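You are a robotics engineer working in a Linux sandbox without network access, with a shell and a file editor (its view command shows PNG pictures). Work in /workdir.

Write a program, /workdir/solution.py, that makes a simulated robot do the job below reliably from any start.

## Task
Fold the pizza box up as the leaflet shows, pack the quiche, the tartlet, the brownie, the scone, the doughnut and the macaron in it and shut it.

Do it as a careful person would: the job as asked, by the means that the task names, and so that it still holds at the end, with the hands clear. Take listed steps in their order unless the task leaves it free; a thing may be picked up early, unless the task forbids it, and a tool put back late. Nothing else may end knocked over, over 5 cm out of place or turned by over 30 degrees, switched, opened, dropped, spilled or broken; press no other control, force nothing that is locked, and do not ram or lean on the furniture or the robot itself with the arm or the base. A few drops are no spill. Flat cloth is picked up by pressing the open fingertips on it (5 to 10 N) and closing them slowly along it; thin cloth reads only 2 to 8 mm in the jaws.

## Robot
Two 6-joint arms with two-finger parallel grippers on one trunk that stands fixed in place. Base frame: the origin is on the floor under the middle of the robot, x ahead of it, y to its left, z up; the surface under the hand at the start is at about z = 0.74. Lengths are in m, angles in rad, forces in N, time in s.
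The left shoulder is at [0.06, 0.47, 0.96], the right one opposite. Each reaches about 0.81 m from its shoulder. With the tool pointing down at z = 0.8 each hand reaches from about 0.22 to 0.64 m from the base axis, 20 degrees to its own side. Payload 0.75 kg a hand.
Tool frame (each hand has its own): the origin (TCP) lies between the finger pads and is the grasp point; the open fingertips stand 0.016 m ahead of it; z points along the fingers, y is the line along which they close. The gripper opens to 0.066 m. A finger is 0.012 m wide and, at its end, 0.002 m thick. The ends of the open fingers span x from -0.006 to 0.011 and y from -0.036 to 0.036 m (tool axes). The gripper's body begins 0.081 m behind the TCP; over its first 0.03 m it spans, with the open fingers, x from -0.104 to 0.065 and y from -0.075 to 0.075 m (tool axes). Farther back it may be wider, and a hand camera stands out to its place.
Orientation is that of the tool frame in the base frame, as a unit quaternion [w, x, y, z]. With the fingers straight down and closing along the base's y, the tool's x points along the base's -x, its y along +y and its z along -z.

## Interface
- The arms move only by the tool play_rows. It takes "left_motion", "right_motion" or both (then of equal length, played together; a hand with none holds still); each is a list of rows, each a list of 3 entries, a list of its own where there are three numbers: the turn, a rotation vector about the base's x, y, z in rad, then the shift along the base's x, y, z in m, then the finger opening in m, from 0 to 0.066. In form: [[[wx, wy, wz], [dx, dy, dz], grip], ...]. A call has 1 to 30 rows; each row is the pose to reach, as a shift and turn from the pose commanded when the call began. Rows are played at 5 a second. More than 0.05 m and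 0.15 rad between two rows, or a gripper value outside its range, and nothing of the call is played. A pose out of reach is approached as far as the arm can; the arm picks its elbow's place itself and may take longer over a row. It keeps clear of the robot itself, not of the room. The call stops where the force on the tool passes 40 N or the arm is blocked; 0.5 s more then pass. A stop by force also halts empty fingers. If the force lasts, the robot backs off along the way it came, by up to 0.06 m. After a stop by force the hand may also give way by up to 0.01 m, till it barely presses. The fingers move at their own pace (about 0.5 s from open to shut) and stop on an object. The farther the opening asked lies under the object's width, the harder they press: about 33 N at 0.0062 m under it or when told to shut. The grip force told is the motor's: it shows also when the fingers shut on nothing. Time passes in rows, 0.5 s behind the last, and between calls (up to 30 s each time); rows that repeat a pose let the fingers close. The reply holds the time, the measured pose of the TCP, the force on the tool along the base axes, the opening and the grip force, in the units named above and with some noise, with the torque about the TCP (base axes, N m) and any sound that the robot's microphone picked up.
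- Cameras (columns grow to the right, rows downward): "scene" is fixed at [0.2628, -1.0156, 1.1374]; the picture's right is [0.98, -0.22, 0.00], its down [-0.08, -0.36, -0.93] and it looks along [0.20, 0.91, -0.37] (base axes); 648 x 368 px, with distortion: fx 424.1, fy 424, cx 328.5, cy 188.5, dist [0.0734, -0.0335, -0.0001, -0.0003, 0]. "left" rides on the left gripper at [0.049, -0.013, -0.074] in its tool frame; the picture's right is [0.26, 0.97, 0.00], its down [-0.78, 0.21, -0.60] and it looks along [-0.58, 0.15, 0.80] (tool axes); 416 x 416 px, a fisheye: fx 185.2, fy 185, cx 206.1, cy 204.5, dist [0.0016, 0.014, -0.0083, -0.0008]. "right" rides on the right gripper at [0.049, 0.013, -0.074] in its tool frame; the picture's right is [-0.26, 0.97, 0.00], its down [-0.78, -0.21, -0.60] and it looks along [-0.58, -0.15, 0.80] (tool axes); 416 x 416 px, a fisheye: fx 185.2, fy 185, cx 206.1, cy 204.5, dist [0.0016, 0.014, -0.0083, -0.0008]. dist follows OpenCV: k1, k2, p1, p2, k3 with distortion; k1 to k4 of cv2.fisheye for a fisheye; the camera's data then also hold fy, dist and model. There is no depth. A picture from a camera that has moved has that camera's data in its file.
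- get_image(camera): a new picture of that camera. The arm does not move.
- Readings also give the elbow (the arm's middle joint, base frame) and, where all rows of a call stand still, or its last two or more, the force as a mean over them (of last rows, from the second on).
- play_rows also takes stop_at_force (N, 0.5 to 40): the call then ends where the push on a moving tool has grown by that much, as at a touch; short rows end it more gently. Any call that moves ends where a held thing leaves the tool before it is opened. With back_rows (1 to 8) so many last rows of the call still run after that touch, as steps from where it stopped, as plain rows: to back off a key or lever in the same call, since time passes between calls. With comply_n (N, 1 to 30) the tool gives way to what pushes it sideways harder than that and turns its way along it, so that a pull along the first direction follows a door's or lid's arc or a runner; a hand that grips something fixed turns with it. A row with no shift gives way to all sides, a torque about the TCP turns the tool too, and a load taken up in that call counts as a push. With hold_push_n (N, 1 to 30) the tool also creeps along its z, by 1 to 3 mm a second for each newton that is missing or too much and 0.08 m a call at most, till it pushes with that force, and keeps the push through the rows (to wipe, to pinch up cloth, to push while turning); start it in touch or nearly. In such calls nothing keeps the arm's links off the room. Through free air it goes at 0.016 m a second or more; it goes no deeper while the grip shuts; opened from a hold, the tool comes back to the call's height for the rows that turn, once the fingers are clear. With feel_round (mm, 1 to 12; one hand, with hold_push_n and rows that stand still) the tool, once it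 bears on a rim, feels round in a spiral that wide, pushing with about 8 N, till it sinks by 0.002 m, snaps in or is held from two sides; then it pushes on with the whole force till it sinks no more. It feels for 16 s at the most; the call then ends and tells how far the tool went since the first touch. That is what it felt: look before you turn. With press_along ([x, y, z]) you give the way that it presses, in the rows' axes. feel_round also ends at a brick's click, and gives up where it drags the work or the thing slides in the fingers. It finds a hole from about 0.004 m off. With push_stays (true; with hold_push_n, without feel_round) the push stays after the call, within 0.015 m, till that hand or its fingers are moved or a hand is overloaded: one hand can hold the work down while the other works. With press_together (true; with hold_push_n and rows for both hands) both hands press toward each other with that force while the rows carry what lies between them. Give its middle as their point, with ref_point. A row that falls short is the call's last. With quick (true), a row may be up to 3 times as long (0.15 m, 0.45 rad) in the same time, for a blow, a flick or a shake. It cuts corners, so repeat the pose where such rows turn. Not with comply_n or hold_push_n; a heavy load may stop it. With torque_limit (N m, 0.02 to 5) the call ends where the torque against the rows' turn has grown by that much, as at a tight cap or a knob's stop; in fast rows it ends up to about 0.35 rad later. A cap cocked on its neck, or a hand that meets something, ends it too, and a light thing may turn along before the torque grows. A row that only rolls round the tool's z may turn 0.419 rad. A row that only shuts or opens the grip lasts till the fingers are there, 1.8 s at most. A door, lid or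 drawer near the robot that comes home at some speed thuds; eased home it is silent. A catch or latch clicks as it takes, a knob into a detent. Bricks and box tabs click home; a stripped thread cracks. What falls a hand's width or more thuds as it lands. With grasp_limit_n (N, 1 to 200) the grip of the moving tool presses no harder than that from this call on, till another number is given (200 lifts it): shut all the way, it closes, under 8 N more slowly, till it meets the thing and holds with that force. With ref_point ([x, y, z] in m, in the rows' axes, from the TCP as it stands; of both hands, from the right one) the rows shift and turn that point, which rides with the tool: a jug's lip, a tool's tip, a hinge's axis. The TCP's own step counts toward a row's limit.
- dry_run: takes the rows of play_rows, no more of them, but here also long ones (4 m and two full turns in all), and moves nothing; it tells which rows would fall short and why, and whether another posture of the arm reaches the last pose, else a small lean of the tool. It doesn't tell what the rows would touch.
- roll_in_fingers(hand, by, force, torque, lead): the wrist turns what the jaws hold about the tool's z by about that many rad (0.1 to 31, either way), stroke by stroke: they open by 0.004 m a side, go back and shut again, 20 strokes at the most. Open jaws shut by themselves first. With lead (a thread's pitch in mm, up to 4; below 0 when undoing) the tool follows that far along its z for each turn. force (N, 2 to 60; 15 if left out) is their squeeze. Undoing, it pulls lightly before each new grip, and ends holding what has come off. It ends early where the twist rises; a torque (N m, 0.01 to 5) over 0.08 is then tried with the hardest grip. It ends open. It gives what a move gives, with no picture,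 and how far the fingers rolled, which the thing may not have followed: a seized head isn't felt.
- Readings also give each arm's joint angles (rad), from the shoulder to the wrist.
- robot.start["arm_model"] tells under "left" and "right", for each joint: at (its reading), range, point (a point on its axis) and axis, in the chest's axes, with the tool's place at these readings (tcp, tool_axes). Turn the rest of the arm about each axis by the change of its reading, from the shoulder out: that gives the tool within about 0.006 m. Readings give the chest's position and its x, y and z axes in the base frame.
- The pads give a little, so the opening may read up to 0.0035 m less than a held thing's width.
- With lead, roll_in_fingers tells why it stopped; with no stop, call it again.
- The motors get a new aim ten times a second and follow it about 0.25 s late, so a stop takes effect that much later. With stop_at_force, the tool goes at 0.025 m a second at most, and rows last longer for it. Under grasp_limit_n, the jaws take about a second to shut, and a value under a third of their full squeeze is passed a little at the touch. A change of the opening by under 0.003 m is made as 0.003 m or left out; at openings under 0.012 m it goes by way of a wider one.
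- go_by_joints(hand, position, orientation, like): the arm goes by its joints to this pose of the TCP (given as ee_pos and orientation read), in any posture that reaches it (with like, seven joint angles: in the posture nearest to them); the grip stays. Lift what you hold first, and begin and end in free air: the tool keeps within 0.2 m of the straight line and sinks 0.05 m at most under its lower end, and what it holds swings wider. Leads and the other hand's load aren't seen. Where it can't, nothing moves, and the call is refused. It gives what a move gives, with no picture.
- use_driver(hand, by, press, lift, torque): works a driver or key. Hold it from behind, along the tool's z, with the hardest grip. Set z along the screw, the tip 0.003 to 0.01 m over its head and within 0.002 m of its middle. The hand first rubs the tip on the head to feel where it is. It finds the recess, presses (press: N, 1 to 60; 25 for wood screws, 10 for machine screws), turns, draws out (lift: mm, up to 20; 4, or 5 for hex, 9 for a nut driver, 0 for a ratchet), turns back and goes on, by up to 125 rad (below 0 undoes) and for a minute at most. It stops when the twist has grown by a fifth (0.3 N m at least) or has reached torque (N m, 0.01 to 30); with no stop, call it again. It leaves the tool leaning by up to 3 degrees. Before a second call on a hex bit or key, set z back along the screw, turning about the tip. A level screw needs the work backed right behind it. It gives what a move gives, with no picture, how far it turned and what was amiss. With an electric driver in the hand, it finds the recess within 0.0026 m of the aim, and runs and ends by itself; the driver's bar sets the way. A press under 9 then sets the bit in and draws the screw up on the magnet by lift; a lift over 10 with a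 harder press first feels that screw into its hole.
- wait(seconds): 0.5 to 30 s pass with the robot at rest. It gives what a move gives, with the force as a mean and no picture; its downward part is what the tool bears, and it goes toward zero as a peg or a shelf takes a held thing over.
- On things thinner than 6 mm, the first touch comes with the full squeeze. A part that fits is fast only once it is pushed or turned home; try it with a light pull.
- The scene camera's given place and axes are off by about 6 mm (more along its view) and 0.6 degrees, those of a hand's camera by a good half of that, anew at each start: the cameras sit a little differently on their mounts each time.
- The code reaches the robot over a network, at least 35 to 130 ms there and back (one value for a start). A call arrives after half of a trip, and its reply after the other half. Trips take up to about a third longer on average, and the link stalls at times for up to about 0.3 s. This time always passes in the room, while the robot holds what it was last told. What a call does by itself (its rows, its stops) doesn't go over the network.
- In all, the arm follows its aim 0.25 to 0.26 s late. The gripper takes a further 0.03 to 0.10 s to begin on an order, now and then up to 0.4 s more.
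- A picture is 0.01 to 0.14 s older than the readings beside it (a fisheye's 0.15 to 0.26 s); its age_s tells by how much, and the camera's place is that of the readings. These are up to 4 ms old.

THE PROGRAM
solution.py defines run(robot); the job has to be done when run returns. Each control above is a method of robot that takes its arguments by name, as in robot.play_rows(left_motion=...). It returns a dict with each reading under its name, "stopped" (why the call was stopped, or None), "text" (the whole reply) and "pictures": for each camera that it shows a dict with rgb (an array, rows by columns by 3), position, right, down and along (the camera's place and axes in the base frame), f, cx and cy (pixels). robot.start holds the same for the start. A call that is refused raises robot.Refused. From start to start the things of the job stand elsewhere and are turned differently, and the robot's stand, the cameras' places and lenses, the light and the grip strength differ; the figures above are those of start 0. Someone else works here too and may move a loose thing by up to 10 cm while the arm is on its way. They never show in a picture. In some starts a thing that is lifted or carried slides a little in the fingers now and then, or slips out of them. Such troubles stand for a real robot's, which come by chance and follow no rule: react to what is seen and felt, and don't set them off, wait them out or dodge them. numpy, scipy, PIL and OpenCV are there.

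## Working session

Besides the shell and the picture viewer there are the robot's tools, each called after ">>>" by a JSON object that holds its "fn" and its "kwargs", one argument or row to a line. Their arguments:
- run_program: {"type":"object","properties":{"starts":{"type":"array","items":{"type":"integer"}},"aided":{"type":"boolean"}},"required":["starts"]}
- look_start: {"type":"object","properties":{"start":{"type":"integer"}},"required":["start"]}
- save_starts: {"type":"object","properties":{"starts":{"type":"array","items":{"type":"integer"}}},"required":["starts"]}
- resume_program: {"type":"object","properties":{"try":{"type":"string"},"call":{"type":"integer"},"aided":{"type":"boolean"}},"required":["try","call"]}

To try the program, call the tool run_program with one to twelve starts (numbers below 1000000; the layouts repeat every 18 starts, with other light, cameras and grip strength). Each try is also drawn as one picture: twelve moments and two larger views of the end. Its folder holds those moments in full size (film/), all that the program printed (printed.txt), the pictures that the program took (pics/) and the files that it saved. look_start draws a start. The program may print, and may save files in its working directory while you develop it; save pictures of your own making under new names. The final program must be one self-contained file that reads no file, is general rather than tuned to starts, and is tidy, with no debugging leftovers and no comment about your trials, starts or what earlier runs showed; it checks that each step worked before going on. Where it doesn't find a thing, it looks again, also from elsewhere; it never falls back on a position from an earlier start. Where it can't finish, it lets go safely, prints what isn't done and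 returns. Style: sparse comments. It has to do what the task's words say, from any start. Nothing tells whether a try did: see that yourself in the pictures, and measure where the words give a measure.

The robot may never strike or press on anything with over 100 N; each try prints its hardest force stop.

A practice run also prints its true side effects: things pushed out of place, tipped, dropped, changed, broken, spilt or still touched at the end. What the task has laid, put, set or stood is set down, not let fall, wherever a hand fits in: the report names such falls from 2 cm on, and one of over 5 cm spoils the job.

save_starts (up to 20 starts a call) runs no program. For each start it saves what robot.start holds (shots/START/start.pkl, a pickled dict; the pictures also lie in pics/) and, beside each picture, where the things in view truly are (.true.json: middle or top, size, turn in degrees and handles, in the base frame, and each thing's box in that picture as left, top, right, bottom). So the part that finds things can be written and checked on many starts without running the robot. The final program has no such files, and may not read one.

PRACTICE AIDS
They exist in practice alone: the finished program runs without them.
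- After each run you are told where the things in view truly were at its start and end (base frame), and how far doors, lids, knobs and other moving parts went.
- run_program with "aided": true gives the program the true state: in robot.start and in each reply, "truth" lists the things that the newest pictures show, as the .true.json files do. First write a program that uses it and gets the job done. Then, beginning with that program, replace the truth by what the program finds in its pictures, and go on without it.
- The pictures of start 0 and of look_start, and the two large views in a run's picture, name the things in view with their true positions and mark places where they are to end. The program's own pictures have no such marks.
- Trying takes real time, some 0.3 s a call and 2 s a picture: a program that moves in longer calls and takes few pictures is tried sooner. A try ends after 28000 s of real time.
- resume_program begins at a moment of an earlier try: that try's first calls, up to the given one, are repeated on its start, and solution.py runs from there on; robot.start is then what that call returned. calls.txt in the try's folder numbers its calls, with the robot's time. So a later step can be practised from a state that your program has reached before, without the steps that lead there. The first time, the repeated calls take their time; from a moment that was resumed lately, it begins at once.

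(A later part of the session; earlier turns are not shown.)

```bash
cd /workdir && cat src/food.py src/arm.py
```

```text
BOARD = np.array([(.08, -.125), (.08, .125), (-.08, .125), (-.08, -.125)])
BOARD_TOP = TABLE + 0.01
# Colours as (log red/green, log green/blue).
COLOURS = {'grey': (0, 0), 'wood': (.19, .28), 'yellow': (.25, .76), 'orange': (.45, .62), 'dark': (.39, .18),
           'pink': (.42, -.17), 'green': (-.22, .55)}
# Radius, height, the colours of the middle and those of the rim.
PASTRIES = {'quiche': (.025, .019, 'yellow', 'yellow orange'), 'tartlet': (.025, .019, 'dark', 'yellow orange'),
            'brownie': (.023, .021, 'dark', 'dark'), 'scone': (.023, .026, 'orange', 'orange yellow'),
            'doughnut': (.026, .022, 'pink dark', 'pink'), 'macaron': (.022, .022, 'green', 'green')}


def find_board(world, views):
    """The board's pose, from the wood that is not the box."""
    clues = []
    for view in views:
        C, box = world.camera(view), np.zeros(GROUND.shape[:2], np.uint8)
        for shape in world.shadows(C[:3, 3], BOARD_TOP, world.get('box')[2]):
            cv2.fillConvexPoly(box, np.round((shape - GROUND[0, 0]) / CELL).astype(np.int32), 1)
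        free = cv2.dilate(box, np.ones((5, 5))) == 0
        clues.append((brownness(view, C, BOARD_TOP) * free, lambda turn: [BOARD @ rz(turn)[:2, :2].T]))
    x, y, turn = match(clues, np.arange(0, np.pi, 0.04), (0.5, 0.25), 0.28)
    return frame(rz(turn), (x, y, BOARD_TOP))


def find_pastry(view, C, name, near, span, floor):
    """How sure, where and how turned a pastry is seen, standing at the height `floor`; None if it isn't seen."""
    radius, height, middle, rim = PASTRIES[name]
    cell = 0.0015
    steps = np.arange(-span - 0.04, span + 0.04, cell)
    grid = np.stack(np.meshgrid(steps, steps), -1) + near
    rgb, seen = lay(view, C, view.rgb, grid, floor + 0.8 * height)
    hue = -np.diff(np.log(rgb + 6), axis=2)
    nearest = np.argmin([np.linalg.norm((hue - c) * (1.4, 1), axis=2) for c in COLOURS.values()], 0)
    x, y = np.meshgrid(*[np.arange(-27, 28) * cell] * 2)
    r = np.hypot(x, y) / radius

    def coloured(names):
        return np.isin(nearest, [list(COLOURS).index(n) for n in names.split()]) & seen

    def share(where, kernel):
        return cv2.filter2D(where.astype(np.float32), -1, kernel / kernel.sum(), borderType=cv2.BORDER_CONSTANT).clip(0)

    whole = coloured(middle + ' ' + rim)
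    score = np.sqrt((1.5 * share(coloured(middle), r < 0.55)).clip(0, 1) * share(coloured(rim), (r > 0.6) & (r < 0.95)))
    score -= 0.7 * share(whole, (r > 1.25) & (r < 1.6))
    k = np.unravel_index(score.argmax(), score.shape)
    if score[k] < 0.58:
        return None
    body = np.where(seen, whole, 0.5)
    best = (-np.inf,)
    for turn in np.arange(0, np.pi, 0.06) if name == 'brownie' else [0.0]:
        a, b = x * np.cos(turn) + y * np.sin(turn), y * np.cos(turn) - x * np.sin(turn)
        size = np.maximum(np.abs(a) / 0.023, np.abs(b) / 0.02) if name == 'brownie' else r
        fits = cv2.GaussianBlur(share(body, size < 1) - 0.6 * share(body, (size > 1) & (size < 1.3)), (0, 0), 1.2)
        fits[np.linalg.norm(grid - grid[k], axis=2) > 0.012] = -1
        best = max(best, (fits.max(), *grid.reshape(-1, 2)[fits.argmax()], turn))
    return score[k], vec(*best[1:3], floor), best[3]


STIFFNESS = vec(108, 312, 212, 67, 138, 31)
FRICTION = vec(4.5, 11.7, 6.5, 2.8, 3, 4) * 1e-3
SCATTER = vec(1.3, 1.3, 2.2, 3, 3.5, 3.5) * 1e-3
SLACK = vec(1.2, 1.2, 2, 3, 3, 3) * 1e-3
DECK = (0.175, 0.84)
OTHER = dict(zip(HANDS, HANDS[::-1]))


class Trouble(Exception):
    """A step went wrong and may be tried again."""


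def sag(hand, q):
    T, on, axes = chain(hand, q)
    return (np.cross(T[:3, 3] - 0.1 * T[:3, 2] - on, EZ) * axes).sum(1) * vec(0, .044, .04, .09, .06, 0)


def held(R, point, local=TIP):
    """The tool pose with these axes that has the tool's point `local` at `point`."""
    return frame(R, point - R @ local)


def raised(T, height):
    return frame(T[:3, :3], T[:3, 3] + height * EZ)


def line(A, B, step=0.03, turn=0.1):
    n = int(max(np.linalg.norm(B[:3, 3] - A[:3, 3]) / step, np.linalg.norm(logr(B[:3, :3] @ A[:3, :3].T)) / turn)) + 1
    return [blend(A, B, k / n) for k in range(1, n + 1)]


def through(poses, step=0.03, turn=0.1):
    return [T for A, B in zip(poses, poses[1:]) for T in line(A, B, step, turn)]


def backed(T, distance):
    return T @ frame(p=(0, 0, -distance))


def wrench(T, force, at=TIP):
    return np.r_[force, np.cross(T[:3, :3] @ at, force)]


def strain(hand, poses):
    """How awkward the worst stretch of this path is; over 1 it can't be played."""
    worst, q = 0, None
    for T in poses[:1] + through(poses, 0.06, 0.25):
        last, q = q, ik(hand, T, q)
        worst = max(worst, (stretch(hand, T) - 0.53) / 0.06, (0.4 - np.minimum(q - Q_LOW, Q_HIGH - q).min()) / 0.3,
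                    (0.45 - q[4]) / 0.4, 0 if last is None else (np.abs(q - last).max() - 0.3) / 0.5)
    return worst


FINGER = np.array([(.003, .003, .008, .006), (.002, .006, -.007, .010), (0, .009, -.025, .015), (0, .012, -.048, .022)])
PALM = np.array([(.05, 0, -.08, .025), (-.045, 0, -.125, .025), (-.083, 0, -.115, .03), (0, 0, -.13, .036), (0, 0, -.17, .04),
                 (0, 0, -.21, .04), (.005, .02, -.095, .026), (.005, -.02, -.095, .026)])


def balls(hand, T, width):
    """Spheres that stand for the hand and forearm, from the fingertips back."""
    fingers = [(x, s * (width / 2 + y), z, r) for x, y, z, r in FINGER for s in (-1, 1)]
    tool = np.vstack([fingers, [(.005, s * max(.04, width / 2 + .021), -.092, .022) for s in (-1, 1)], PALM])
    on = chain(hand, ik(hand, T))[1]
    return np.vstack([np.c_[apply(T, tool[:, :3]), tool[:, 3]], np.c_[np.linspace(on[3], on[2], 6)[1:], np.full(5, .04)]])


def gap(a, b):
    return (np.linalg.norm(a[:, None, :3] - b[:, :3], axis=2) - a[:, None, 3] - b[:, 3]).min()


def slab_gap(spheres, T, shape):
    """The least distance from spheres to a flat convex outline in the frame T."""
    p = apply(inv(T), spheres[:, :3])
    return (np.hypot(beyond(p, shape).clip(0), p[:, 2]) - spheres[:, 3]).min()


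def whole_arm(hand, T, width):
    on = chain(hand, ik(hand, T))[1]
    return np.vstack([balls(hand, T, width), np.c_[np.linspace(on[2], on[0] - 0.1 * EZ, 9), np.full(9, .05)]])


class Arm:
    """Turns true tool poses into commands, allowing for sag, friction, play and the force to be put on."""

    def __init__(self, hand, world, reply):
        self.hand, self.world = hand, world
        self.way, self.grip, self.extra = np.zeros(6), OPEN, np.zeros(6)
        self.lag = np.c_[np.zeros(6), FRICTION]
        self.doubt = np.array([np.diag([0.004**2, (0.25 * f)**2]) for f in FRICTION])
        self.take(reply)
        self.resync(fk(hand, self.q + sag(hand, self.q)))

    def take(self, reply):
        self.read = tool_frame(reply, self.hand)
        self.q = joints(reply, self.hand)
        if stretch(self.hand, self.read) < 0.59 and abs(self.q[4]) > 0.3:
            self.q = ik(self.hand, self.read, self.q)
        self.width = reply[self.hand + '_grip_width']
        self.squeeze = reply[self.hand + '_finger_force']
        self.force = np.array(reply.get(self.hand + '_mean force', reply[self.hand + '_wrist_force']))

    def resync(self, command):
        self.command, self.goal, self.wanted, self.load = command, self.pose, self.q.copy(), np.zeros(6)
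        self.doubt[:, 0, 0] += 0.006**2

    @property
    def pose(self):
        return self.world.tool(self.hand, self.q, self.way, self.read)

    def plan(self, poses, loads):
        """For each pose: the command, and what the joints should then read."""
        rows, way = [], self.way
        wanted = self.wanted if self.load.any() or self.extra.any() else self.q
        active = np.full(6, self.extra.any())
        for T, load in zip(poses, loads):
            q = ik(self.hand, T, wanted)
            step = q - self.world.error(self.hand, q, way) - wanted
            moves = (step * way > 0) & (active | (np.abs(step) > SLACK / 2)) | (np.abs(step) > SLACK * np.where(active, 0.5, 1.5))
            way, active = np.where(moves, np.sign(step), way), active | moves
            wanted = np.where(moves, q - self.world.error(self.hand, q, way), wanted)
            push = jacobian(self.hand, q).T @ load / STIFFNESS
            aimed = wanted + sag(self.hand, wanted) + self.lag[:, 0] + self.lag[:, 1] * np.where(active, way, np.clip(2 * push / FRICTION, -0.7, 0.7)) + push + self.extra
            rows.append((fk(self.hand, aimed), way, wanted, T, load))
        return rows

    def learn(self, before):
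        """After a move through free air: how far each joint rests behind its command."""
        behind = ik(self.hand, self.command, self.q) - self.q - sag(self.hand, self.q)
        self.doubt[:, 0, 0] += min(0.005 * np.linalg.norm(self.q - before), 0.004)**2
        for j in np.flatnonzero(np.abs(self.q - before) > 0.004):
            h = vec(1, self.way[j])
            spread = h @ self.doubt[j] @ h + SCATTER[j]**2
            gain = self.doubt[j] @ h / spread
            self.lag[j] += gain * np.clip(behind[j] - h @ self.lag[j], -3 * spread**0.5, 3 * spread**0.5)
            self.doubt[j] -= np.outer(gain, h @ self.doubt[j])


class Body:
    def __init__(self, robot):
        self.robot, self.world = robot, World()
        self.arm = {h: Arm(h, self.world, robot.start) for h in HANDS}
        self.sounds, self.fixtures = [], []

    def take(self, reply):
        for arm in self.arm.values():
            arm.take(reply)
        self.sounds += [str(v) for k, v in reply.items() if 'sound' in k or 'hear' in k]

    def play(self, hand, poses, grips=None, loads=None, free=False, firm=0.0, carrying=False, **options):
        """Move a hand through true poses, with an opening and a push for each or for all."""
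        arm, n = self.arm[hand], len(poses)
        grips = np.broadcast_to(arm.grip if grips is None else grips, n).clip(0, OPEN)
        arm.extra = np.clip(arm.extra + firm * (arm.wanted - arm.q), -0.08, 0.08) if firm else np.zeros(6)
        todo = list(zip(arm.plan(poses, np.broadcast_to(0.0 if loads is None else loads, (n, 6))), grips))
        while todo:
            rows, A, before = [], arm.command, arm.q
            for row, grip in todo:
                rows += [((C, *row[1:]), grip) for C in line(rows[-1][0][0] if rows else A, row[0], 0.048, 0.145)]
            part, todo = rows[:30], rows[30:]
            motion = [[logr(C[:3, :3] @ A[:3, :3].T).tolist(), (C[:3, 3] - A[:3, 3]).tolist(), float(g)] for (C, *_), g in part]
            reply = self.robot.play_rows(**{hand + '_motion': motion}, **options)
            self.take(reply)
            (arm.command, arm.way, arm.wanted, arm.goal, arm.load), arm.grip = part[-1]
            short = [v for k, v in reply.items() if 'out of reach' in k]
            gave = re.search(r'row (\d+).*left the tool', reply['stopped'] or '')
            if gave and not carrying:
                arm.command, todo = arm.read, rows[min(int(gave[1]), len(part)) - 1:]
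            elif reply['stopped'] or short:
                arm.resync(arm.read)
                raise Trouble(reply['stopped'] or short[0])
        if free:
            arm.learn(before)

    def move(self, hand, T, grip=None, step=0.03, exact=None, **options):
        """A straight move through free air; with `exact`, the fingertips end within about that of their place."""
        arm = self.arm[hand]
        poses = line(arm.goal, T, step)
        if exact and len(poses) > 1:
            poses.insert(-1, blend(poses[-2], T, 0.75))
        self.play(hand, poses, grip, free=True, **options)
        for _ in range(2 if exact else 0):
            if self.miss(hand) > exact:
                self.play(hand, [T], free=True)

    def miss(self, hand):
        arm = self.arm[hand]
        tips = [TIP + s * arm.width / 2 * EY for s in (-1, 1)]
        return np.linalg.norm(apply(arm.pose, tips) - apply(arm.goal, tips), axis=1).max()

    def room(self, hand, poses, width=OPEN, skip=(), tips=0, frames=None):
        """The least gap to anything, leaving out the panels `skip` and the first `tips` spheres of each finger."""
        spheres = np.vstack([balls(hand, T, w)[2 * tips:] for T, w in zip(poses, np.broadcast_to(width, len(poses)))])
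        other, frames = self.arm[OTHER[hand]], frames or self.world.frames()
        x, z, r = spheres[:, 0], spheres[:, 2], spheres[:, 3]
        gaps = [slab_gap(spheres, frames[n], PANELS[n][3]) for n in NAMES if n not in skip]
        gaps += [(z - r).min() - TABLE, (np.hypot((x - DECK[0]).clip(0), (z - DECK[1]).clip(0)) - r).min()]
        gaps += [gap(spheres, balls(other.hand, other.pose, other.width)) - 0.01]
        return min(gaps + [slab_gap(spheres, T, shape) for T, shape in self.fixtures])

    def cost(self, hand, poses, width=OPEN, margin=0.012, tips=3, **options):
        awkward = strain(hand, poses)
        if awkward > 3:
            return 10 + awkward
        return awkward + 3 * max(0, awkward - 0.9) + max(0, margin - self.room(hand, poses, width, tips=tips, **options)) * 100

    def travel(self, hand, T, grip=None, **options):
        """To T by the safest of a few ways: out of the present place, across by the joints, and in."""
        arm = self.arm[hand]
        width = max(arm.width, grip or 0)

        def ways(X):
            return [[X]] + [[X, raised(X, h)] for h in (0.03, 0.07, 0.12, 0.2)] + \
                   [[X, backed(X, d), raised(backed(X, d), h)] for d in (0.04, 0.09) for h in (0, 0.06, 0.14)]

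        def rated(X, w):
            least = min(0.015, self.room(hand, [X], w, tips=1) - 0.002)
            return [(max(0, strain(hand, P) - max(0.9, strain(hand, [X]))) * 10 + len(through(P)) * 0.01 +
                     max(0, least - self.room(hand, [X] + through(P, 0.015), w, tips=1)) * 300, P) for P in ways(X)]

        def across(A, B):
            return [fk(hand, q) for q in np.linspace(ik(hand, A, arm.q), ik(hand, B), 14)]

        pairs = sorted(((a + b, out, back) for a, out in rated(arm.goal, arm.width) for b, back in rated(T, width)), key=lambda k: k[0])
        best = (np.inf,)
        for base, out, back in pairs:
            if base < best[0]:
                total = base + max(0, 0.03 - self.room(hand, across(out[-1], back[-1]), width)) * 60
                best = min(best, (total, out, back), key=lambda k: k[0])
        _, out, back = best
        if best[0] > 1.2: print('travel cost', hand, round(best[0], 2), len(out), len(back))  #dev
        if len(out) > 1:
            self.play(hand, through(out), free=True)
        try:
            self.jump(hand, back[-1])
        except self.robot.Refused:
            print('refused')  #dev
            self.play(hand, across(out[-1], back[-1]), free=True)
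        if len(back) > 2:
            self.move(hand, back[1], grip)
        self.move(hand, T, grip, **options)

    def jump(self, hand, T):
        """Go by the joints, which also makes the commanded pose known again."""
        arm = self.arm[hand]
        q = ik(hand, T) - self.world.error(hand, ik(hand, T), 0)
        q = q + sag(hand, q)
        C, before = fk(hand, q), arm.q
        x, y, z, w = Rot.from_matrix(C[:3, :3]).as_quat()
        self.take(self.robot.go_by_joints(hand=hand, position=C[:3, 3].tolist(), orientation=[w, x, y, z],
                                          like=np.insert(q, 2, 0).tolist()))
        arm.way = np.where(np.abs(arm.q - before) > 0.01, np.sign(arm.q - before), arm.way)
        arm.command, arm.goal, arm.wanted, arm.load, arm.extra = C, arm.pose, arm.q, np.zeros(6), np.zeros(6)
        arm.learn(before)

    def picture(self, camera):
        return self.view(self.robot.get_image(camera=camera)['pictures'][camera], camera)

    def view(self, cam, camera):
        spheres = np.vstack([whole_arm(h, a.pose, a.width) for h, a in self.arm.items() if h != camera])
        if camera == 'scene':
            return View(cam, camera).mask(camera_frame(cam), spheres)
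        arm, mount = self.arm[camera], self.world.mount(camera)
        return View(cam, camera, arm.q, arm.way, arm.read).mask(arm.pose @ mount, spheres, mount, arm.width)
```

```bash
cd /workdir && cat src/work.py src/fold.py
```

```text
PARKED = {h: frame(aim(-EZ, -EX), (0.28, -s * 0.33, 0.98)) for h, s in SIGN.items()}
PITCHES = np.arange(-0.6, 0.61, 0.15)
CORNER = 0.0049 * EX


class Failed(Exception):
    """A step can't be done."""


def leaning(hand, point, tilt, spin=0.0):
    """Tool axes that lean away from the shoulder, with the jaws level and the camera underneath."""
    out = rz(spin) @ unit((point - SHOULDER[hand]) * [1, 1, 0])
    return aim(out * np.sin(tilt) - EZ * np.cos(tilt), -out)


def standing(R, point):
    """The tool pose that has the low edge of its fingertips at `point`."""
    return held(R, point, TIP - CORNER * np.clip(8 * R[2, 0], -1, 1))


class Worker(Body):
    """Looking, choosing postures, holding and shifting the box, and trying again."""

    def __init__(self, robot):
        super().__init__(robot)
        self.unsure, self.board, self.food = {}, None, {}

    def calibrate(self, view):
        if view.hand != 'scene':
            self.world.arrive(view.hand, view.q)
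            arm = self.arm[view.hand]
            if arm.width > 0.03 and arm.squeeze < 2:
                self.world.see_fingers(view, arm.width)
        return view

    def study(self, view, spans=(0, 0.05, 0.13)):
        """Fit the box to a picture, also allowing that it has been moved; false if it isn't seen."""
        world = self.world
        self.calibrate(view)
        world.loosen()
        x, P = world.x, world.P
        best = 0.35, x, P, None
        tried = []  #dev
        for span in spans:
            world.x, world.P = x.copy(), P.copy()
            if span > 0.1:
                world.loosen(0.05, 0.2)
            score, settled = world.fit(view, self.unsure, span)
            tried.append((score, world.expected))  #dev
            best = max(best, (score - 1.5 * span, world.x, world.P, settled), key=lambda k: k[0])
            if best[0] > 0.6:
                break
        _, world.x, world.P, settled = best
        looked(self, view, tried, settled)  #dev
        self.unsure = {n: guess for n, guess in self.unsure.items() if n not in (settled or ())}
        return settled is not None

    def look(self, hand):
        """Check that the box is where the move was planned for."""
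        before = self.world.get('box')
        if not self.study(self.picture(hand)):
            raise Trouble('the box is not seen')
        if np.abs((self.world.get('box') - before) * (1, 1, 0.12)).max() > 0.025:
            raise Trouble('the box has moved')

    def glance(self, hand, **guesses):
        """See what a move has done to the box."""
        self.world.loosen(0.01, 0.04)
        if not self.study(self.picture(hand)):
            self.survey()

    def expect(self, name, angle, spread=0.3):
        self.unsure[name] = angle, spread
        self.world.set_angle(name, angle, 0.01)

    def vantages(self, hands, point, distance=0.15):
        """Poses to look at a point from, the easiest first."""
        poses = [(h, held(leaning(h, point, tilt, spin), point, distance * EZ), abs(tilt - 0.5) + 0.3 * abs(spin))
                 for h, tilt, spin in product(hands, (0.2, 0.55, 0.9), (0, -0.8, 0.8))]
        rated = [(self.cost(h, [T], margin=0.04, tips=0) + bias, h, T) for h, T, bias in poses]
        return [(h, T) for cost, h, T in sorted(rated, key=lambda k: k[0]) if cost < 3]

    def survey(self):
        """Look at the box from one side after another, till it and the creases last worked on are known."""
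        frames, seen = self.world.frames(), False
        name = next(iter(self.unsure), 'base')
        point = apply(frames[name], vec(*np.mean(PANELS[name][3], 0), 0))
        for hand in HANDS:
            self.clear(hand)
        for hand, T in self.vantages(HANDS, point)[:4]:
            self.park(OTHER[hand])
            self.travel(hand, T, OPEN)
            seen |= self.study(self.picture(hand))
            if seen and not self.unsure:
                break
        if not seen:
            for hand in HANDS:
                self.park(hand)
            self.discover([self.picture(c) for c in ('scene', 'right', 'left')])
        self.unsure = {}

    def discover(self, views):
        """Find the box anywhere before the robot, and the board."""
        world = self.world
        world.forget(world.at['box'], (0.42, -0.18, 0), 0.1)
        world.forget(world.at['box'], world.locate(views, 0.24), (0.02, 0.02, 0.05))
        if sum(self.study(view, (0, 0.08)) for view in views) < 2:
            raise Trouble('the box is not found')
        self.board = find_board(world, views)
        self.obstruct()

    def obstruct(self, *leave):
        """List what the hands have to keep off, besides the box."""
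        ring = np.array([(np.cos(a), np.sin(a)) for a in np.arange(8) * np.pi / 4])
        beyond_box = frame(ry(np.pi / 2), (0.6, -0.3, TABLE + 0.1)), np.array([(.1, -.25), (.1, .25), (-.1, .25), (-.1, -.25)])
        self.fixtures = [beyond_box, (self.board if self.food else raised(self.board, 0.026), BOARD)]
        self.fixtures += [(frame(p=p + k * PASTRIES[n][1] * EZ), ring * 0.027)
                          for n, (p, _) in self.food.items() if n not in leave for k in (0.3, 1)]

    def angle(self, *names):
        """The sum of these creases' angles, as seen."""
        if set(names) & set(self.unsure):
            self.survey()
        return sum(self.world.angles[n] for n in names)

    def attempt(self, what, done, action, tries=8):
        for _ in range(tries):
            try:
                if done():
                    return
                tell(self, f'== {what}')  #dev
                action()
            except Trouble as trouble:
                print(f'{what}: {trouble}')
                self.recover()
        if not done():
            raise Failed(what)

    def recover(self):
        for _ in range(2):
            try:
                return self.survey()
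            except Trouble as trouble:
                print(f'looking again: {trouble}')

    def clear(self, hand):
        """Let go and draw back, if the hand is down at the work."""
        arm = self.arm[hand]
        T = arm.pose
        if T[2, 3] < TABLE + 0.07 or self.room(hand, [T], arm.width) < 0.005:
            self.play(hand, [raised(T, 0.002)] * 3, min(OPEN, arm.width + 0.015 * (arm.grip > 0 or arm.width > 0.001)))
            self.play(hand, through([T, backed(T, 0.06), raised(backed(T, 0.06), 0.03)]))

    def park(self, hand):
        if np.linalg.norm(self.arm[hand].pose[:3, 3] - PARKED[hand][:3, 3]) > 0.04:
            self.travel(hand, PARKED[hand])

    def choose(self, options, path, bias, margin=0.004, **room):
        """The option (a hand, and more) whose path is easiest and clearest."""
        rated = []
        for option in sorted(options, key=lambda k: bias(*k)):
            if rated and bias(*option) > min(rated)[0]:
                break
            poses = path(*option)
            rated.append((self.cost(option[0], poses, margin=margin, **room) + bias(*option), len(rated), option, poses))
        cost, _, option, poses = min(rated)
        print('  chose', *[np.round(k, 2) if not isinstance(k, str) else k for k in option], f'cost {cost:.2f} strain {strain(option[0], poses):.2f}')  #dev
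        if strain(option[0], poses) > 1.8:
            raise Trouble('out of reach')
        return option

    def bear_down(self, hand, T, force):
        self.play(hand, [T] * 4, loads=[wrench(T, -f * EZ) for f in np.linspace(2, force, 4)])

    def lift_off(self, hand, height=0.08):
        T = self.arm[hand].goal
        self.play(hand, [raised(T, 0.002)] + line(T, raised(T, height)), free=True)

    def pin(self, hand, spots, busy):
        """Hold the box down with a fingertip, away from the poses `busy` of the other hand."""
        others = np.vstack([balls(OTHER[hand], T, OPEN) for T in busy])

        def path(hand, spot, tilt):
            point = apply(self.world.box, (*spot, 0.001))
            T = standing(leaning(hand, point, tilt), point)
            return [raised(T, 0.06), raised(T, 0.006), T]

        def bias(*k):
            return abs(k[2] - 0.3) + 30 * max(0, 0.04 - gap(balls(hand, path(*k)[2], 0), others))

        self.park(OTHER[hand])
        how = self.choose(product([hand], spots, np.arange(0, 0.81, 0.1)), path, bias, width=0)
        self.travel(hand, path(*how)[0], 0.0)
        self.look(hand)
        self.move(hand, path(*how)[1], exact=0.002)
        self.bear_down(hand, path(*how)[2], 12)
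        tell(self, 'pinned', hand)  #dev

    def board_edge(self, x, lane):
        """The board's least y within `lane` of x."""
        corners = apply(self.board, np.c_[BOARD, np.zeros(4)])
        rim = np.vstack([np.linspace(a, b, 20) for a, b in zip(corners, np.roll(corners, 1, 0))])
        return rim[np.abs(rim[:, 0] - x) < lane, 1].min(initial=1.0)

    def put(self, near, far, y, room):
        """See that the box is between two x, at y but `room` short of the board, and square if it has a wall to turn it by."""
        for _ in range(3):
            x0, y0, yaw = self.world.get('box')
            walls = [n for n in ('side-', 'side+') if self.angle(n) > 1.15]
            x, turn = np.clip(x0, near + 0.005, far - 0.005), 0 if walls else yaw
            y1 = min(y, self.board_edge(x, 0.16 + 0.1 * abs(turn)) - room - 0.04 * abs(turn))
            if near - 0.007 < x0 < far + 0.007 and -0.025 < y0 - y1 < 0.02 and abs(yaw - turn) < 0.1:
                return
            stops = [(x0, min(y0, y1), yaw), (x, min(y0, y1), turn), (x, y1, turn)]
            boxes = [frame(rz(a), (x, y, TABLE + CARD / 2)) for x, y, a in stops]
            self.park('left')
            self.pull(walls, boxes) if walls else self.drag(boxes)
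            self.world.forget(self.world.at['box'], stops[-1], (0.02, 0.02, 0.1))
            tell(self, f'put at {np.round(stops[-1], 3)}', 'right')  #dev
            self.glance('right')

    def drag(self, boxes):
        """Slide the flat blank through these poses under a fingertip."""
        self.pin('right', [(np.clip(0.36 - boxes[0][0, 3], -0.02, 0.04), 0)], [PARKED['left']])
        hold = inv(self.world.box) @ self.arm['right'].goal
        poses = through([box @ hold for box in [self.world.box] + boxes], 0.012)
        self.play('right', poses, loads=[wrench(T, -12 * EZ) for T in poses])
        self.lift_off('right')

    def pull(self, walls, boxes):
        """Slide the box through these poses by one of its side walls."""
        def path(hand, wall, c, pitch):
            u = (0.0965 + 0.04 * np.cos(self.world.angles[wall])) * (1 if wall == 'side+' else -1)
            hold = held(rx(pitch) @ aim(-EZ, c * EY), vec(u, 0, 0.028))
            return [raised(self.world.box @ hold, 0.05)] + [box @ hold for box in [self.world.box] + boxes]

        how = self.choose(product(['right'], walls, (-1, 1), PITCHES), path, lambda *k: abs(k[3]), margin=-1)
        self.travel('right', path(*how)[0], 0.04)
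        self.look('right')
        poses = path(*how)[1:]
        self.move('right', poses[0])
        self.play('right', poses[:1] * 3, 0.0, grasp_limit_n=20)
        self.play('right', through(poses, 0.01, 0.04), free=True)
        self.play('right', poses[-1:] * 3 + line(poses[-1], raised(poses[-1], 0.07)), 0.04)


FLAT = 0.1
LENGTH = {'side': 0.0496, 'wing': 0.0418, 'flap': 0.0416, 'top': 0.0543}
SPOTS = {'side': (0, -0.03, 0.03, -0.06, 0.06), 'wing': (-0.01, -0.04, 0.02), 'flap': (0, -0.03, 0.03), 'top': (0, -0.015, 0.015)}


def along(a):
    return vec(np.cos(a), np.sin(a))


def outward(a):
    return vec(np.sin(a), -np.cos(a))


def finger(F, c, pitch, x, z, roll, w):
    """The tool across the crease F, with the low corner of its inner fingertip at (x, z); c tells which way round it is."""
    R = ry(-roll) @ rx(pitch) @ aim(-EZ, c * EY)
    return F @ held(R, vec(x, 0, z), TIP - np.clip(c * pitch * 10, -1, 1) * CORNER - c * w / 2 * EY)


class Fold:
    """One fingertip holds the card down inside a crease while the other bends the panel beyond it."""

    def __init__(self, job, name, hand, c, pitch, s):
        self.job, self.name, self.hand, self.c, self.pitch, self.s = job, name, hand, c, pitch, s
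        self.arm, self.length, self.floor = job.arm[hand], LENGTH[name.strip('+-')], 0.0
        self.creases = ['top', 'inner'] if name == 'top' else [name]
        self.update()

    def update(self):
        world = self.job.world
        self.F, self.start = world.crease(self.name, self.s), sum(world.angles[n] for n in self.creases)

    def at(self, a, z, roll, w):
        return finger(self.F, self.c, self.pitch, -a, z + self.floor, roll, w)

    def tip(self, w):
        return TIP - self.c * w / 2 * EY

    def bear(self, a, states, force, grips=None, **options):
        """Play (roll, opening) states with the inner fingertip pressing; then take its height as the card's."""
        arm, poses = self.arm, [self.at(a, CARD / 2, *k) for k in states]
        widths = [w for _, w in states]
        loads = [wrench(T, -f * EZ, self.tip(w)) for T, f, w in zip(poses, np.broadcast_to(force, len(poses)), widths)]
        self.job.play(self.hand, poses, widths if grips is None else grips, loads, **options)
        higher = apply(arm.pose, self.tip(arm.width))[2] - apply(poses[-1], self.tip(widths[-1]))[2]
        self.floor, arm.wanted = np.clip(self.floor + higher, -0.005, 0.005), arm.q

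    def inside(self):
        """How far the inner fingertip is from the crease."""
        return -apply(inv(self.F) @ self.arm.pose, self.tip(self.arm.width))[0]

    def plan(self, want, a=None):
        """The inner fingertip's distance from the crease, the angle that can be reached, and (roll, opening) by angle."""
        length, start = self.length, self.start
        a = a or min(0.0605 - length * np.cos(start), 0.028 if self.name == 'top' else length + 0.004)
        most = min(0.87, np.arcsin(min(1, 0.026 / a)))

        def edge(t):
            return vec(a, -CARD / 2) + length * along(t) + 0.0015 * outward(t)

        def state(t):
            roll = min(max(np.interp(t, angles, stuck), 0.65 * (t - start - 0.6)), most)
            w = edge(t) @ along(roll) if t - roll < np.pi / 2 else (0.0015 + a * np.sin(t)) / np.sin(t - roll)
            return roll, min(OPEN, w + 0.004 * (self.name == 'top') * min(1, t / 2))

        # While the edge sticks to the outer pad, the hand has to roll along with it.
        up, angles = edge(start)[1] + 0.0025 * (start < FLAT), np.linspace(start, np.pi, 80)
        edges = vec(a, -CARD / 2) + (length * along(angles.clip(0, 2)) + 0.0015 * outward(angles.clip(0, 2))).T
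        stuck = np.maximum.accumulate(np.arctan2(edges[:, 1], edges[:, 0]) - np.arcsin((up / np.linalg.norm(edges, axis=1)).clip(-1, 1)))
        locked = angles[(stuck > most) & (angles - most < 1.05)]
        return a, min(want, *locked, most + np.arccos(max(-1, (0.003 - a * np.cos(most)) / length))), state

    def path(self, want):
        a, end, state = self.plan(want)
        return [self.at(a, 0.06, 0, OPEN)] + [self.at(a, 0, *state(t)) for t in np.linspace(self.start, end, 6)]

    def catch(self, a, w, press):
        """Find the roll at which the outer fingertip skims the table, and shut on the card's edge."""
        job, arm, roll, wide = self.job, self.arm, -0.045, min(OPEN, w + 0.005)
        for _ in range(3):
            job.move(self.hand, self.at(a, 0.009, roll, wide), wide, exact=0.0015)
            self.bear(a, [(roll, wide)] * 3, [1, 4, 6])
            self.bear(a, [(roll, x) for x in (wide, wide, w + 0.002, w, w)], press, [wide] + [0] * 4, grasp_limit_n=6)
            tell(job, f'catch {roll:.3f} floor {self.floor * 1e3:.1f} (w{w * 1e3:.0f}) a{self.inside() * 1e3:.0f}', self.hand)  #dev
            if arm.squeeze > 3 and arm.width > self.length - 0.003:
                return roll
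            roll += 0.015 if self.inside() < a - 0.0025 else -0.015
            self.bear(a, [(roll, x) for x in np.linspace(arm.width + 0.003, wide, 3)], [6, 3, 0])
            job.move(self.hand, self.at(a, 0.03, roll, wide))
            job.look(self.hand)
            self.update()
        raise Trouble('the edge slips from the finger')

    def bend(self, want, hold=0):
        job, hand, arm, press = self.job, self.hand, self.arm, 27
        job.travel(hand, self.at(self.plan(want)[0], 0.035 + 0.03 * np.sin(self.start), 0, OPEN), OPEN)
        job.look(hand)
        self.update()
        a, end, state = self.plan(want)
        last, w, below, flat = self.start, state(self.start)[1], 0, self.start < FLAT
        if flat:
            below = self.catch(a, w, press) - state(last)[0]
            a, end, state = self.plan(want, np.clip(self.inside(), 0.002, a))
        else:
            job.move(hand, self.at(a, 0.008, 0, OPEN), exact=0.0015)
            self.bear(a, [(0, OPEN)] * 3, [1, 4, 6])
            self.bear(a, [(0, x) for x in (OPEN, w + 0.002, w)], press, [OPEN, w, w - 0.005], grasp_limit_n=6)
        for name in self.creases:
            job.expect(name, max(self.start, 0.55 * (end - 0.26)) / len(self.creases), 0.3 / len(self.creases))
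        while last < end - 0.01 and arm.width > state(last)[1] - 0.011:
            angles = np.linspace(last, min(end, last + 0.55), 7)[1:]
            states, last = [(r + below, x) for r, x in map(state, angles)], angles[-1]
            nip = 0.002 if angles[0] - states[0][0] > 0.95 else 0.014 if flat else 0.008
            self.bear(a, states, press, [x - nip for _, x in states], grasp_limit_n=20 if last > 1.6 else 12 if flat else 9)
            tell(job, f'bend {np.degrees(last):.0f} r{states[-1][0]:.2f} (w{states[-1][1] * 1e3:.0f}) a{self.inside() * 1e3:.0f}', hand)  #dev
        if hold and last > 2.2:
            job.take(job.robot.wait(seconds=hold))
        a, roll = self.inside(), max(0, state(last)[0])
        rolls = np.linspace(roll, roll * (last < 1.6), 8)
        self.bear(a, list(zip(rolls, np.linspace(min(OPEN, arm.width + 0.004), OPEN, 8))), np.linspace(9, 3, 8))
        clear = self.at(a + 0.006 * rolls[-1], 0.025, rolls[-1], OPEN)
        poses = [self.at(a, z, rolls[-1], OPEN) for z in (0.003, 0.008)] + [clear] + line(clear, self.at(a, 0.07, 0, OPEN))
        job.play(hand, poses, OPEN, free=True)
        job.glance(hand)


def on_inner(front, top, inner, r):
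    """A point on the outer face of the inner wall, seen along the front crease."""
    return 0.05 * along(front) + 0.007 * along(front + top) + r * along(front + top + inner) + 0.0015 * outward(front + top + inner)


def on_lid(back, lid, r):
    return 0.05 * along(back) + r * along(back + lid) + 0.0015 * outward(back + lid)


def jaws(outer, tilt, push=(0, 0), w=OPEN):
    """Both fingertips and their pushes, from the outer one, seen along the front crease."""
    return np.array([outer, outer + w * vec(-np.cos(tilt), np.sin(tilt)), push, (0, 0)])


def straddle(F, c, pitch, state):
    """The tool's pose, opening and load for such a state."""
    outer, inner, *pushes = state
    w = np.linalg.norm(inner - outer)
    T = finger(F, c, pitch, *inner, -np.arctan2(inner[1] - outer[1], outer[0] - inner[0]), w)
    return T, w, sum(wrench(T, F[:3, :3] @ vec(f[0], 0, f[1]), TIP + side * c * w / 2 * EY) for f, side in zip(pushes, (1, -1)))


def raising(top, inner):
    """The outer fingertip scoops up the inner wall's edge, stands the front wall up and creases its top."""
    lean = 0.42

    def scoop(front):
        a = front + top + inner
        d = np.interp(front, [0, 0.5, 0.9], [(on_inner(0, top, inner, 0.0473)[1] - 0.002) / np.cos(lean), 0.012, 0.02])
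        tip = on_inner(front, top, inner, 0.0473 - d)
        if a < np.pi / 2 - lean:
            tip = on_inner(front, top, inner, 0.0473) - d * vec(np.sin(lean), np.cos(lean))
        push = outward(a) * np.interp(front, [0, 0.26, 1.5], [0, 1, 2.5]) + along(a) * np.interp(front, [0, 0.5, 0.9], [3, 2, 0])
        return jaws(tip, lean, -push)

    def crease(t):
        i, r = np.interp(t, [top, 1.5], [inner, 0.3]), np.interp(t, [top, 0.8], [0.027, 0.012])
        return jaws(on_inner(1.53, t, i, r), np.interp(t, [top, 1.2], [lean, 0.3]), -outward(1.53 + t + i) * (0.05 + 0.13 * t) / (r + 0.007))

    states = [jaws(scoop(0)[0] + (0.012, z), lean) for z in (0.05, 0.002)]
    return states + [scoop(f) for f in np.linspace(0, 1.5, 7)] + [crease(t) for t in np.linspace(top, 1.5, 8)[1:-1]]


def rolling(front0, top0, inner0):
    """One fingertip backs the front wall while the other rolls the inner wall over and down."""
    r = 0.027

    def state(front, top, inner, bend=1.0, back=0.0):
        a = front + top + inner
        tip = on_inner(front, top, inner, r) + back * outward(a)
        low = np.interp(top + inner, [1.3, 2.2, 3.14], [0.036, 0.03, 0.023])
        d = tip - low * along(front) - 0.0015 * outward(front)
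        tilt = np.arctan2(d[1], -d[0])
        push = -outward(a) * bend * 0.12 / r
        backing = -outward(front) * max(0, 0.12 - tip[0] * push[1] + tip[1] * push[0]) / low * (tilt < 0.8)
        return np.array([tip + min(OPEN, np.linalg.norm(d)) * along(-min(tilt, 0.8)), tip, backing, push])

    states = [state(front0, top0, inner0, 0, 0.015)]
    states.insert(0, states[0] + [(0, 0.05), (0, 0.05), (0, 0), (0, 0)])
    states += [state(front0 + k * (1.47 - front0), top0 + 0.15 * k, inner0 + 0.08 * k, 0.5 * k) for k in np.linspace(0, 1, 5)]
    first = min(top0 + inner0 + 0.23, 1.85)
    for both in np.linspace(first + 0.17, 2.55, max(2, round((2.55 - first) / 0.17))):
        top = np.interp(both, [first, 1.9, 3.14], [min(top0 + 0.15, 1.4), 1.4, 1.55])
        states.append(state(np.interp(both, [2, 2.9], [1.47, 1.55]), top, both - top))
    return states


def ear_pose(world, name, c, pitch, roll, angle, up=0.0, returning=False):
    """The pose and opening with one fingertip behind the side wall and the other on its ear."""
    sx, sy = (1 if name[-1] == '+' else -1), (1 if name[0] == 'f' else -1)
    R = ry(sx * roll) @ rx(pitch) @ aim(-EZ, c * EY)
    side = 1.58 if returning else np.interp(angle, [1.3, 2.0], [world.angles['side' + name[-1]], 1.55])
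    u = 0.046 * np.sin(angle) - 0.008 * np.clip(1.8 - angle, 0, 1)
    v = 0.046 * np.cos(angle) + 0.009 - np.interp(angle, [1.6, 2.8], [0, 0.004])
    w = np.clip(u + (0.002 if returning else np.interp(angle, [1.4, 2.0], [0.02, 0.002])), 0.002, OPEN)
    point = vec(sx * (0.0965 + 0.042 * np.cos(side) - u), sy * (0.098 + v), 0.042 * np.sin(side) + u * np.cos(side) + up)
    return world.box @ held(R, point, TIP - 0.016 * EZ - sx * np.sign(R[0, 1]) * w / 2 * EY), w
```

```bash
cd /workdir && cat src/job.py src/dev.py src/devlog.py src/main.py mk.py
```

```text
EARS = ('back ear-', 'back ear+', 'front ear+', 'front ear-')
WALL = ('front', 'top', 'inner')


class Job(Worker):
    def __init__(self, robot):
        super().__init__(robot)
        self.locked, self.strokes, self.packed = False, {}, []

    def fold(self, name, want, hold=0):
        flat = Fold(self, name, 'right', 1, 0, 0).start < FLAT
        self.park('left')
        how = self.choose(product(['right'], (-1, 1), PITCHES, SPOTS[name.strip('+-')]),
                          lambda *k: Fold(self, name, *k).path(want),
                          lambda hand, c, pitch, s: abs(pitch) * (8 if flat else 0.7) + 3 * abs(s),
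                          skip=[n for n in NAMES if name in lineage(n)], width=0.04)
        Fold(self, name, *how).bend(want, hold)

    def side(self, name):
        self.put(*((0.385, 0.42) if name == 'side-' else (0.37, 0.41)), -0.21, 0.23)
        self.fold(name, 2.5, 10)

    def ear(self, name):
        self.put(0.385, 0.4, -0.21, 0.23)

        def at(hand, *k):
            return ear_pose(self.world, name, *k)

        def path(*k):
            return [at(*k, -0.3, 0.045)[0]] + [at(*k, angle)[0] for angle in (-0.3, 1.5, 3)]

        for hand in HANDS:
            self.park(hand)
        how = self.choose(product(HANDS, (-1, 1), PITCHES, (0, 0.15, -0.15, 0.3, -0.3)), path,
                          lambda hand, c, pitch, roll: 0.8 * abs(pitch) + 1.5 * abs(roll),
                          skip=[name, 'side' + name[-1]], width=0.04)
        hand = how[0]
        self.pin(OTHER[hand], [(0, -0.16)] if hand == 'left' else [(-0.04, 0.19), (0, 0.13)], path(*how))
        self.travel(hand, *at(*how, -0.3, 0.045))
        self.look(hand)
        self.move(hand, *at(*how, -0.3), exact=0.003)
        self.expect(name, 1.57)
        for angles in np.split(np.linspace(-0.2, 3, 24), 3):
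            self.play(hand, *zip(*[at(*how, a) for a in angles]), grasp_limit_n=15)
            tell(self, f'ear {np.degrees(angles[-1]):.0f}', hand)  #dev
        poses, widths = zip(*[at(*how, a, 0, True) for a in np.r_[np.linspace(3, 1.2, 14)[1:], 1.2]],
                            at(*how, 1.2, 0.02, True), at(*how, 1.2, 0.05))
        self.play(hand, poses, (self.arm[hand].grip,) + widths[:-1], free=True)
        self.lift_off(OTHER[hand])
        self.glance(hand)

    def lift_top(self):
        self.put(0.385, 0.4, -0.21, 0.23)
        self.fold('top', 0.95)

    def work_wall(self, states):
        """Pin the box and bring the left hand to the second of the states that `states` gives."""
        def path(hand, c, pitch, s):
            return [straddle(self.world.crease('front', s), c, pitch, state)[0] for state in states()[::2]]

        self.park('right')
        _, c, pitch, s = how = self.choose(product(['left'], (-1, 1), np.arange(-0.6, 0.61, 0.1), (0, -0.015, 0.015)), path,
                                           lambda hand, c, pitch, s: abs(pitch) + 5 * abs(s), margin=-1)
        self.pin('right', [(0, -0.07)], path(*how))
        self.travel('left', *straddle(self.world.crease('front', s), c, pitch, states()[0])[:2])
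        self.look('left')
        at, states = partial(straddle, self.world.crease('front', s), c, pitch), states()
        self.move('left', *at(states[1])[:2], exact=0.002)
        return at, states[1:]

    def follow(self, at, a, b, firm):
        self.play('left', *zip(*[at(a + t * (b - a)) for t in (1 / 3, 2 / 3, 1)]), firm=firm, grasp_limit_n=200)
        tell(self, f'step (w{at(b)[1] * 1e3:.0f})', 'left')  #dev
        return self.miss('left') < 0.018

    def raise_front(self):
        self.put(0.385, 0.4, -0.17, 0.245)
        at, states = self.work_wall(lambda: raising(self.world.angles['top'], self.world.angles['inner']))
        for name, angle, spread in zip(WALL, (0.54, 0.92, 0.23), (0.2, 0.3, 0.1)):
            self.expect(name, angle, spread)
        if all(self.follow(at, a, b, 0.5 * (k > 3)) for k, (a, b) in enumerate(zip(states, states[1:]))):
            self.take(self.robot.wait(seconds=6))
        self.play('left', [at(jaws(vec(*p), 0.3))[0] for p in ((-0.015, 0.062), (0, 0.07), (0.02, 0.08), (0.04, 0.09))], free=True)
        self.lift_off('right')
        self.glance('left')

    def roll_in(self):
        self.put(0.375, 0.4, -0.14, 0.22)
        arm = self.arm['left']
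        at, states = self.work_wall(lambda: rolling(*[self.world.angles[n] for n in WALL]))
        for name, angle, spread in zip(WALL, (0.9, 1.0, 0.6), (0.2, 0.2, 0.3)):
            self.expect(name, angle, spread)
        for a, b in zip(states, states[1:]):
            if not self.follow(at, a, b, 0.6):
                raise Trouble('the inner wall is stuck')
        turn = [at(jaws(vec(y, z), tilt, w=w)) for tilt, y, z, w in
                ((0.3, 0.003, 0.022, 0.03), (0.1, 0.003, 0.022, 0.033), (-0.12, 0.005, 0.024, 0.034))]
        self.play('left', *zip(*[k for k in turn for _ in range(3)]))
        tell(self, 'turned', 'left')  #dev
        for z in (0.024, 0.014):
            widths = np.repeat([0.028, 0.022, 0.016, 0.008], 2)
            self.play('left', [at(jaws(vec(0.005, z), -0.12, w=max(w, 0.013)))[0] for w in widths], widths)
            tell(self, 'closed', 'left')  #dev
            for tilt in (-0.06, 0, 0.06, 0.12, 0):
                self.play('left', [at(jaws(vec(0.0015 + 0.03 * max(0, -tilt), z), tilt, w=arm.width))[0]] * 3, 0.0)
                tell(self, f'rock {tilt}', 'left')  #dev
            if arm.width < 0.012:
                for name, angle in zip(WALL, (1.57, 1.38, 1.76)):
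                    self.expect(name, angle, 0.15)
                break
            self.play('left', [arm.goal] * 3, arm.width + 0.006)
        self.play('left', [arm.goal] * 6, [arm.width + 0.006] * 3 + [OPEN] * 3)
        self.lift_off('left', 0.06)
        self.lift_off('right')
        self.glance('left')

    def hold_wall(self, leans, force):
        """Press both fingertips of the left hand on the top of the front wall."""
        def path(hand, c, lean):
            return [self.world.box @ standing(rx(lean) @ aim(-EZ, c * EY), vec(0, 0.0965, z)) for z in (0.09, 0.06, 0.0515)]

        how = self.choose(product(['left'], (-1, 1), leans), path, lambda hand, c, lean: abs(lean))
        self.travel('left', path(*how)[0], OPEN)
        self.look('left')
        self.move('left', path(*how)[1], exact=0.0015)
        self.bear_down('left', path(*how)[2], force)
        tell(self, 'on wall', 'left')  #dev

    def press_home(self):
        self.put(0.375, 0.42, -0.14, 0.15)
        self.park('right')
        self.hold_wall(np.arange(-0.6, 0.61, 0.1), 13)
        T = self.arm['left'].goal
        for force in (18, 23, 28):
            self.play('left', [T] * 3, loads=wrench(T, -force * EZ))
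            tell(self, f'down {force}', 'left')  #dev
            self.locked = ' '.join(self.sounds).count('click') >= 2
            if self.locked:
                break
        self.lift_off('left', 0.06)
        for name in WALL:
            self.expect(name, self.world.angles[name], 0.1)
        self.glance('left')

    def front_wall(self):
        front, over = self.angle('front'), self.angle('top', 'inner')
        if front > 1.4 and over > 2.9:
            self.press_home()
        elif front > 0.3 and over > 0.8:
            self.roll_in()
        elif over > 0.17:
            self.raise_front()
        else:
            self.lift_top()

    def wing(self, name):
        self.put(*((0.41, 0.425) if name == 'wing-' else (0.38, 0.42)), -0.13, 0.15)
        self.fold(name, 3.1)

    def flap(self):
        self.put(0.38, 0.425, -0.13, 0.15)
        self.fold('flap', 1.75)

    def begin(self):
        pictures = self.robot.start['pictures']
        self.discover([self.view(pictures[c], c) for c in ('scene', 'right', 'left')])

    def work(self):
        if self.board is None:
            self.begin()
        for name in ('side-', 'side+'):
            self.attempt(name, lambda: self.angle(name) > 1.3, partial(self.side, name))
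        for name in EARS:
            self.attempt(name, lambda: self.angle(name) > 1.42, partial(self.ear, name))
        self.attempt('front wall', lambda: self.locked, self.front_wall, 12)
        for name in ('wing-', 'wing+'):
            self.attempt(name, lambda: self.angle(name) > 1.48, partial(self.wing, name))
        self.attempt('flap', lambda: self.angle('flap') > 0.75, self.flap)


TRUE = {'side+': 'left side', 'side-': 'right side', 'front ear+': 'left front ear', 'front ear-': 'right front ear',
        'back ear+': 'left back ear', 'back ear-': 'right back ear', 'wing+': 'left lid wing', 'wing-': 'right lid wing',
        'front': 'front wall', 'top': 'wall top', 'inner': 'inner wall', 'back': 'back wall', 'lid': 'lid', 'flap': 'lid flap'}
SHORT = {k: k.replace('front ear', 'fe').replace('back ear', 'be').replace('side', 's').replace('wing', 'w') for k in TRUE}
SEEN, LOG = {}, []
import builtins as _bi


def print(*a):
    LOG.append(' '.join(map(str, a)))


def truth(reply):
    return {t['name']: t for t in reply.get('truth', [])}


def tell(B, label, hand=None, least=1.5):
    reply = B.robot.log[-1][2]
    t = truth(reply)
    s = f'{B.robot.count} {label}:'
    for k, n in TRUE.items():
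        a = t.get('pizza box ' + n)
        if a and abs(a['now'] - SEEN.get(k, 0)) > least:
            s += f" {SHORT[k]}={a['now']:.0f}"
            SEEN[k] = a['now']
    if 'pizza box' in t:
        b = t['pizza box']
        p = vec(*np.multiply(b['centre'], 1e3), wrap(np.radians(b['yaw'] - 180)) * 57.3, b['tilt'])
        if np.abs(p - SEEN.get('box', 0)).max() > 2.5:
            s += " box(%.0f,%.0f,%.0f,%.0f,t%.0f)" % tuple(p)
            SEEN['box'] = p
    for h in ([hand] if isinstance(hand, str) else hand or []):
        a = B.arm[h]
        p = (apply(a.pose, TIP) - apply(a.goal, TIP)) @ B.world.box[:3, :3] * 1e3
        s += f" {h[0]}({p[0]:.0f},{p[1]:.0f},{p[2]:.0f}) w{a.width*1e3:.0f} g{a.squeeze:.0f} F({a.force[0]:.0f},{a.force[1]:.0f},{a.force[2]:.0f})"
    s += ''.join(f' <{k}: {v}>' for k, v in reply.items() if 'hear' in k)
    print(s)


def looked(B, view, tried, settled):
    t, W = truth(B.robot.log[-1][2]), B.world
    s = f'look {view.hand[0]} ' + ' '.join(f'{a:.2f}/{n}' for a, n in tried) + (' LOST' if settled is None else '')
    if 'pizza box' in t:
        b = t['pizza box']
        s += ' e(%.0f,%.0f,%.0f)' % tuple((W.get('box') - [*b['centre'][:2], wrap(np.radians(b['yaw'] - 180))]) * [1e3, 1e3, 57.3])
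    else:
        s += ' at(%.0f,%.0f,%.0f)' % tuple(W.get('box') * [1e3, 1e3, 57.3])
    for k, n in TRUE.items():
        a, est = t.get('pizza box ' + n), np.degrees(W.angles[k])
        if k in B.unsure or a and abs(a['now'] - est) > 5:
            s += f' [{SHORT[k]}~{est:.0f}' + (f' lead {W.leads[k]:.0f}' if k in B.unsure else '') + (' !' if a and abs(a['now'] - est) > 5 else '') + ']'
    tell(B, s)


def begin(robot, cls):
    B = thaw(cls, robot, RESUME) if RESUME else cls(robot)
    robot.B = B
    return B


def run(robot):
    import traceback, time
    np.set_printoptions(precision=4, suppress=True, linewidth=170)
    robot = Logged(robot)
    t0 = time.process_time()
    try:
        job(robot)
    except Exception:
        print(traceback.format_exc())
    finally:
        robot.save()
        open('log.txt', 'w').write('\n'.join(LOG) + '\n')
        _bi.print(f'{robot.count} calls, cpu {time.process_time() - t0:.0f}', *[k for k in LOG if not k[0].isdigit() and not k.startswith('  chose')][-4:], sep='\n')


import pickle as _pk, base64 as _b64, copy as _cp


class Logged:
    def __init__(self, robot):
        self.r, self.log, self.states, self.first = robot, [], {}, 0
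        self.start, self.Refused = robot.start, robot.Refused
        self.log.append(('start', {}, robot.start, None))
        self.note, self.B = None, None

    def __getattr__(self, name):
        def call(**kw):
            if self.B is not None:
                self.states[self.count] = freeze(self.B)
            r = getattr(self.r, name)(**kw)
            self.log.append((name, kw, r, self.note))
            self.note = None
            return r
        return call

    @property
    def count(self):
        return self.first + len(self.log) - 1

    def save(self):
        if self.B is not None:
            self.states[self.count] = freeze(self.B)
        _pk.dump(self.log, open('log.pkl', 'wb'))
        _pk.dump((self.first, self.states), open('states.pkl', 'wb'))


def freeze(B):
    d = {k: v for k, v in vars(B).items() if k not in ('robot', 'world', 'arm')}
    return _pk.dumps(dict(body=d, world={k: v for k, v in vars(B.world).items() if k != 'debug'},
                          arm={h: {k: v for k, v in vars(a).items() if k != 'world'} for h, a in B.arm.items()}))


def thaw(cls, robot, text):
    first, raw = _pk.loads(_b64.b64decode(text))
    s = _pk.loads(raw)
    B = cls.__new__(cls)
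    vars(B).update(s['body'])
    B.robot, B.world, B.arm = robot, World(), {}
    vars(B.world).update(s['world'])
    for h in HANDS:
        a = B.arm[h] = Arm.__new__(Arm)
        vars(a).update(s['arm'][h])
        a.world = B.world
        vars(a).setdefault('extra', np.zeros(6))
    robot.first = first
    vars(B).setdefault('fixtures', [])
    return B


def job(robot):
    B = begin(robot, Job)
    B.work()
#!/usr/bin/env python3
import sys,glob,pickle,base64,py_compile
args=sys.argv[1:]; res=None
if '-r' in args:
    i=args.index('-r'); run,call=args[i+1],int(args[i+2]); del args[i:i+3]
    d=glob.glob(f'/workdir/runs/{run}*')[0]
    first,st=pickle.load(open(d+'/states.pkl','rb'))
    res=base64.b64encode(pickle.dumps((call,st[call]))).decode(); print(d)
src=''.join(open(f'/workdir/src/{n}.py').read() for n in ['base','model','track','food','arm','work','fold','job','devlog','dev']+args)
open('/workdir/solution.py','w').write(src+f'\n\nRESUME = {res!r}\n')
py_compile.compile('/workdir/solution.py',doraise=True)
```

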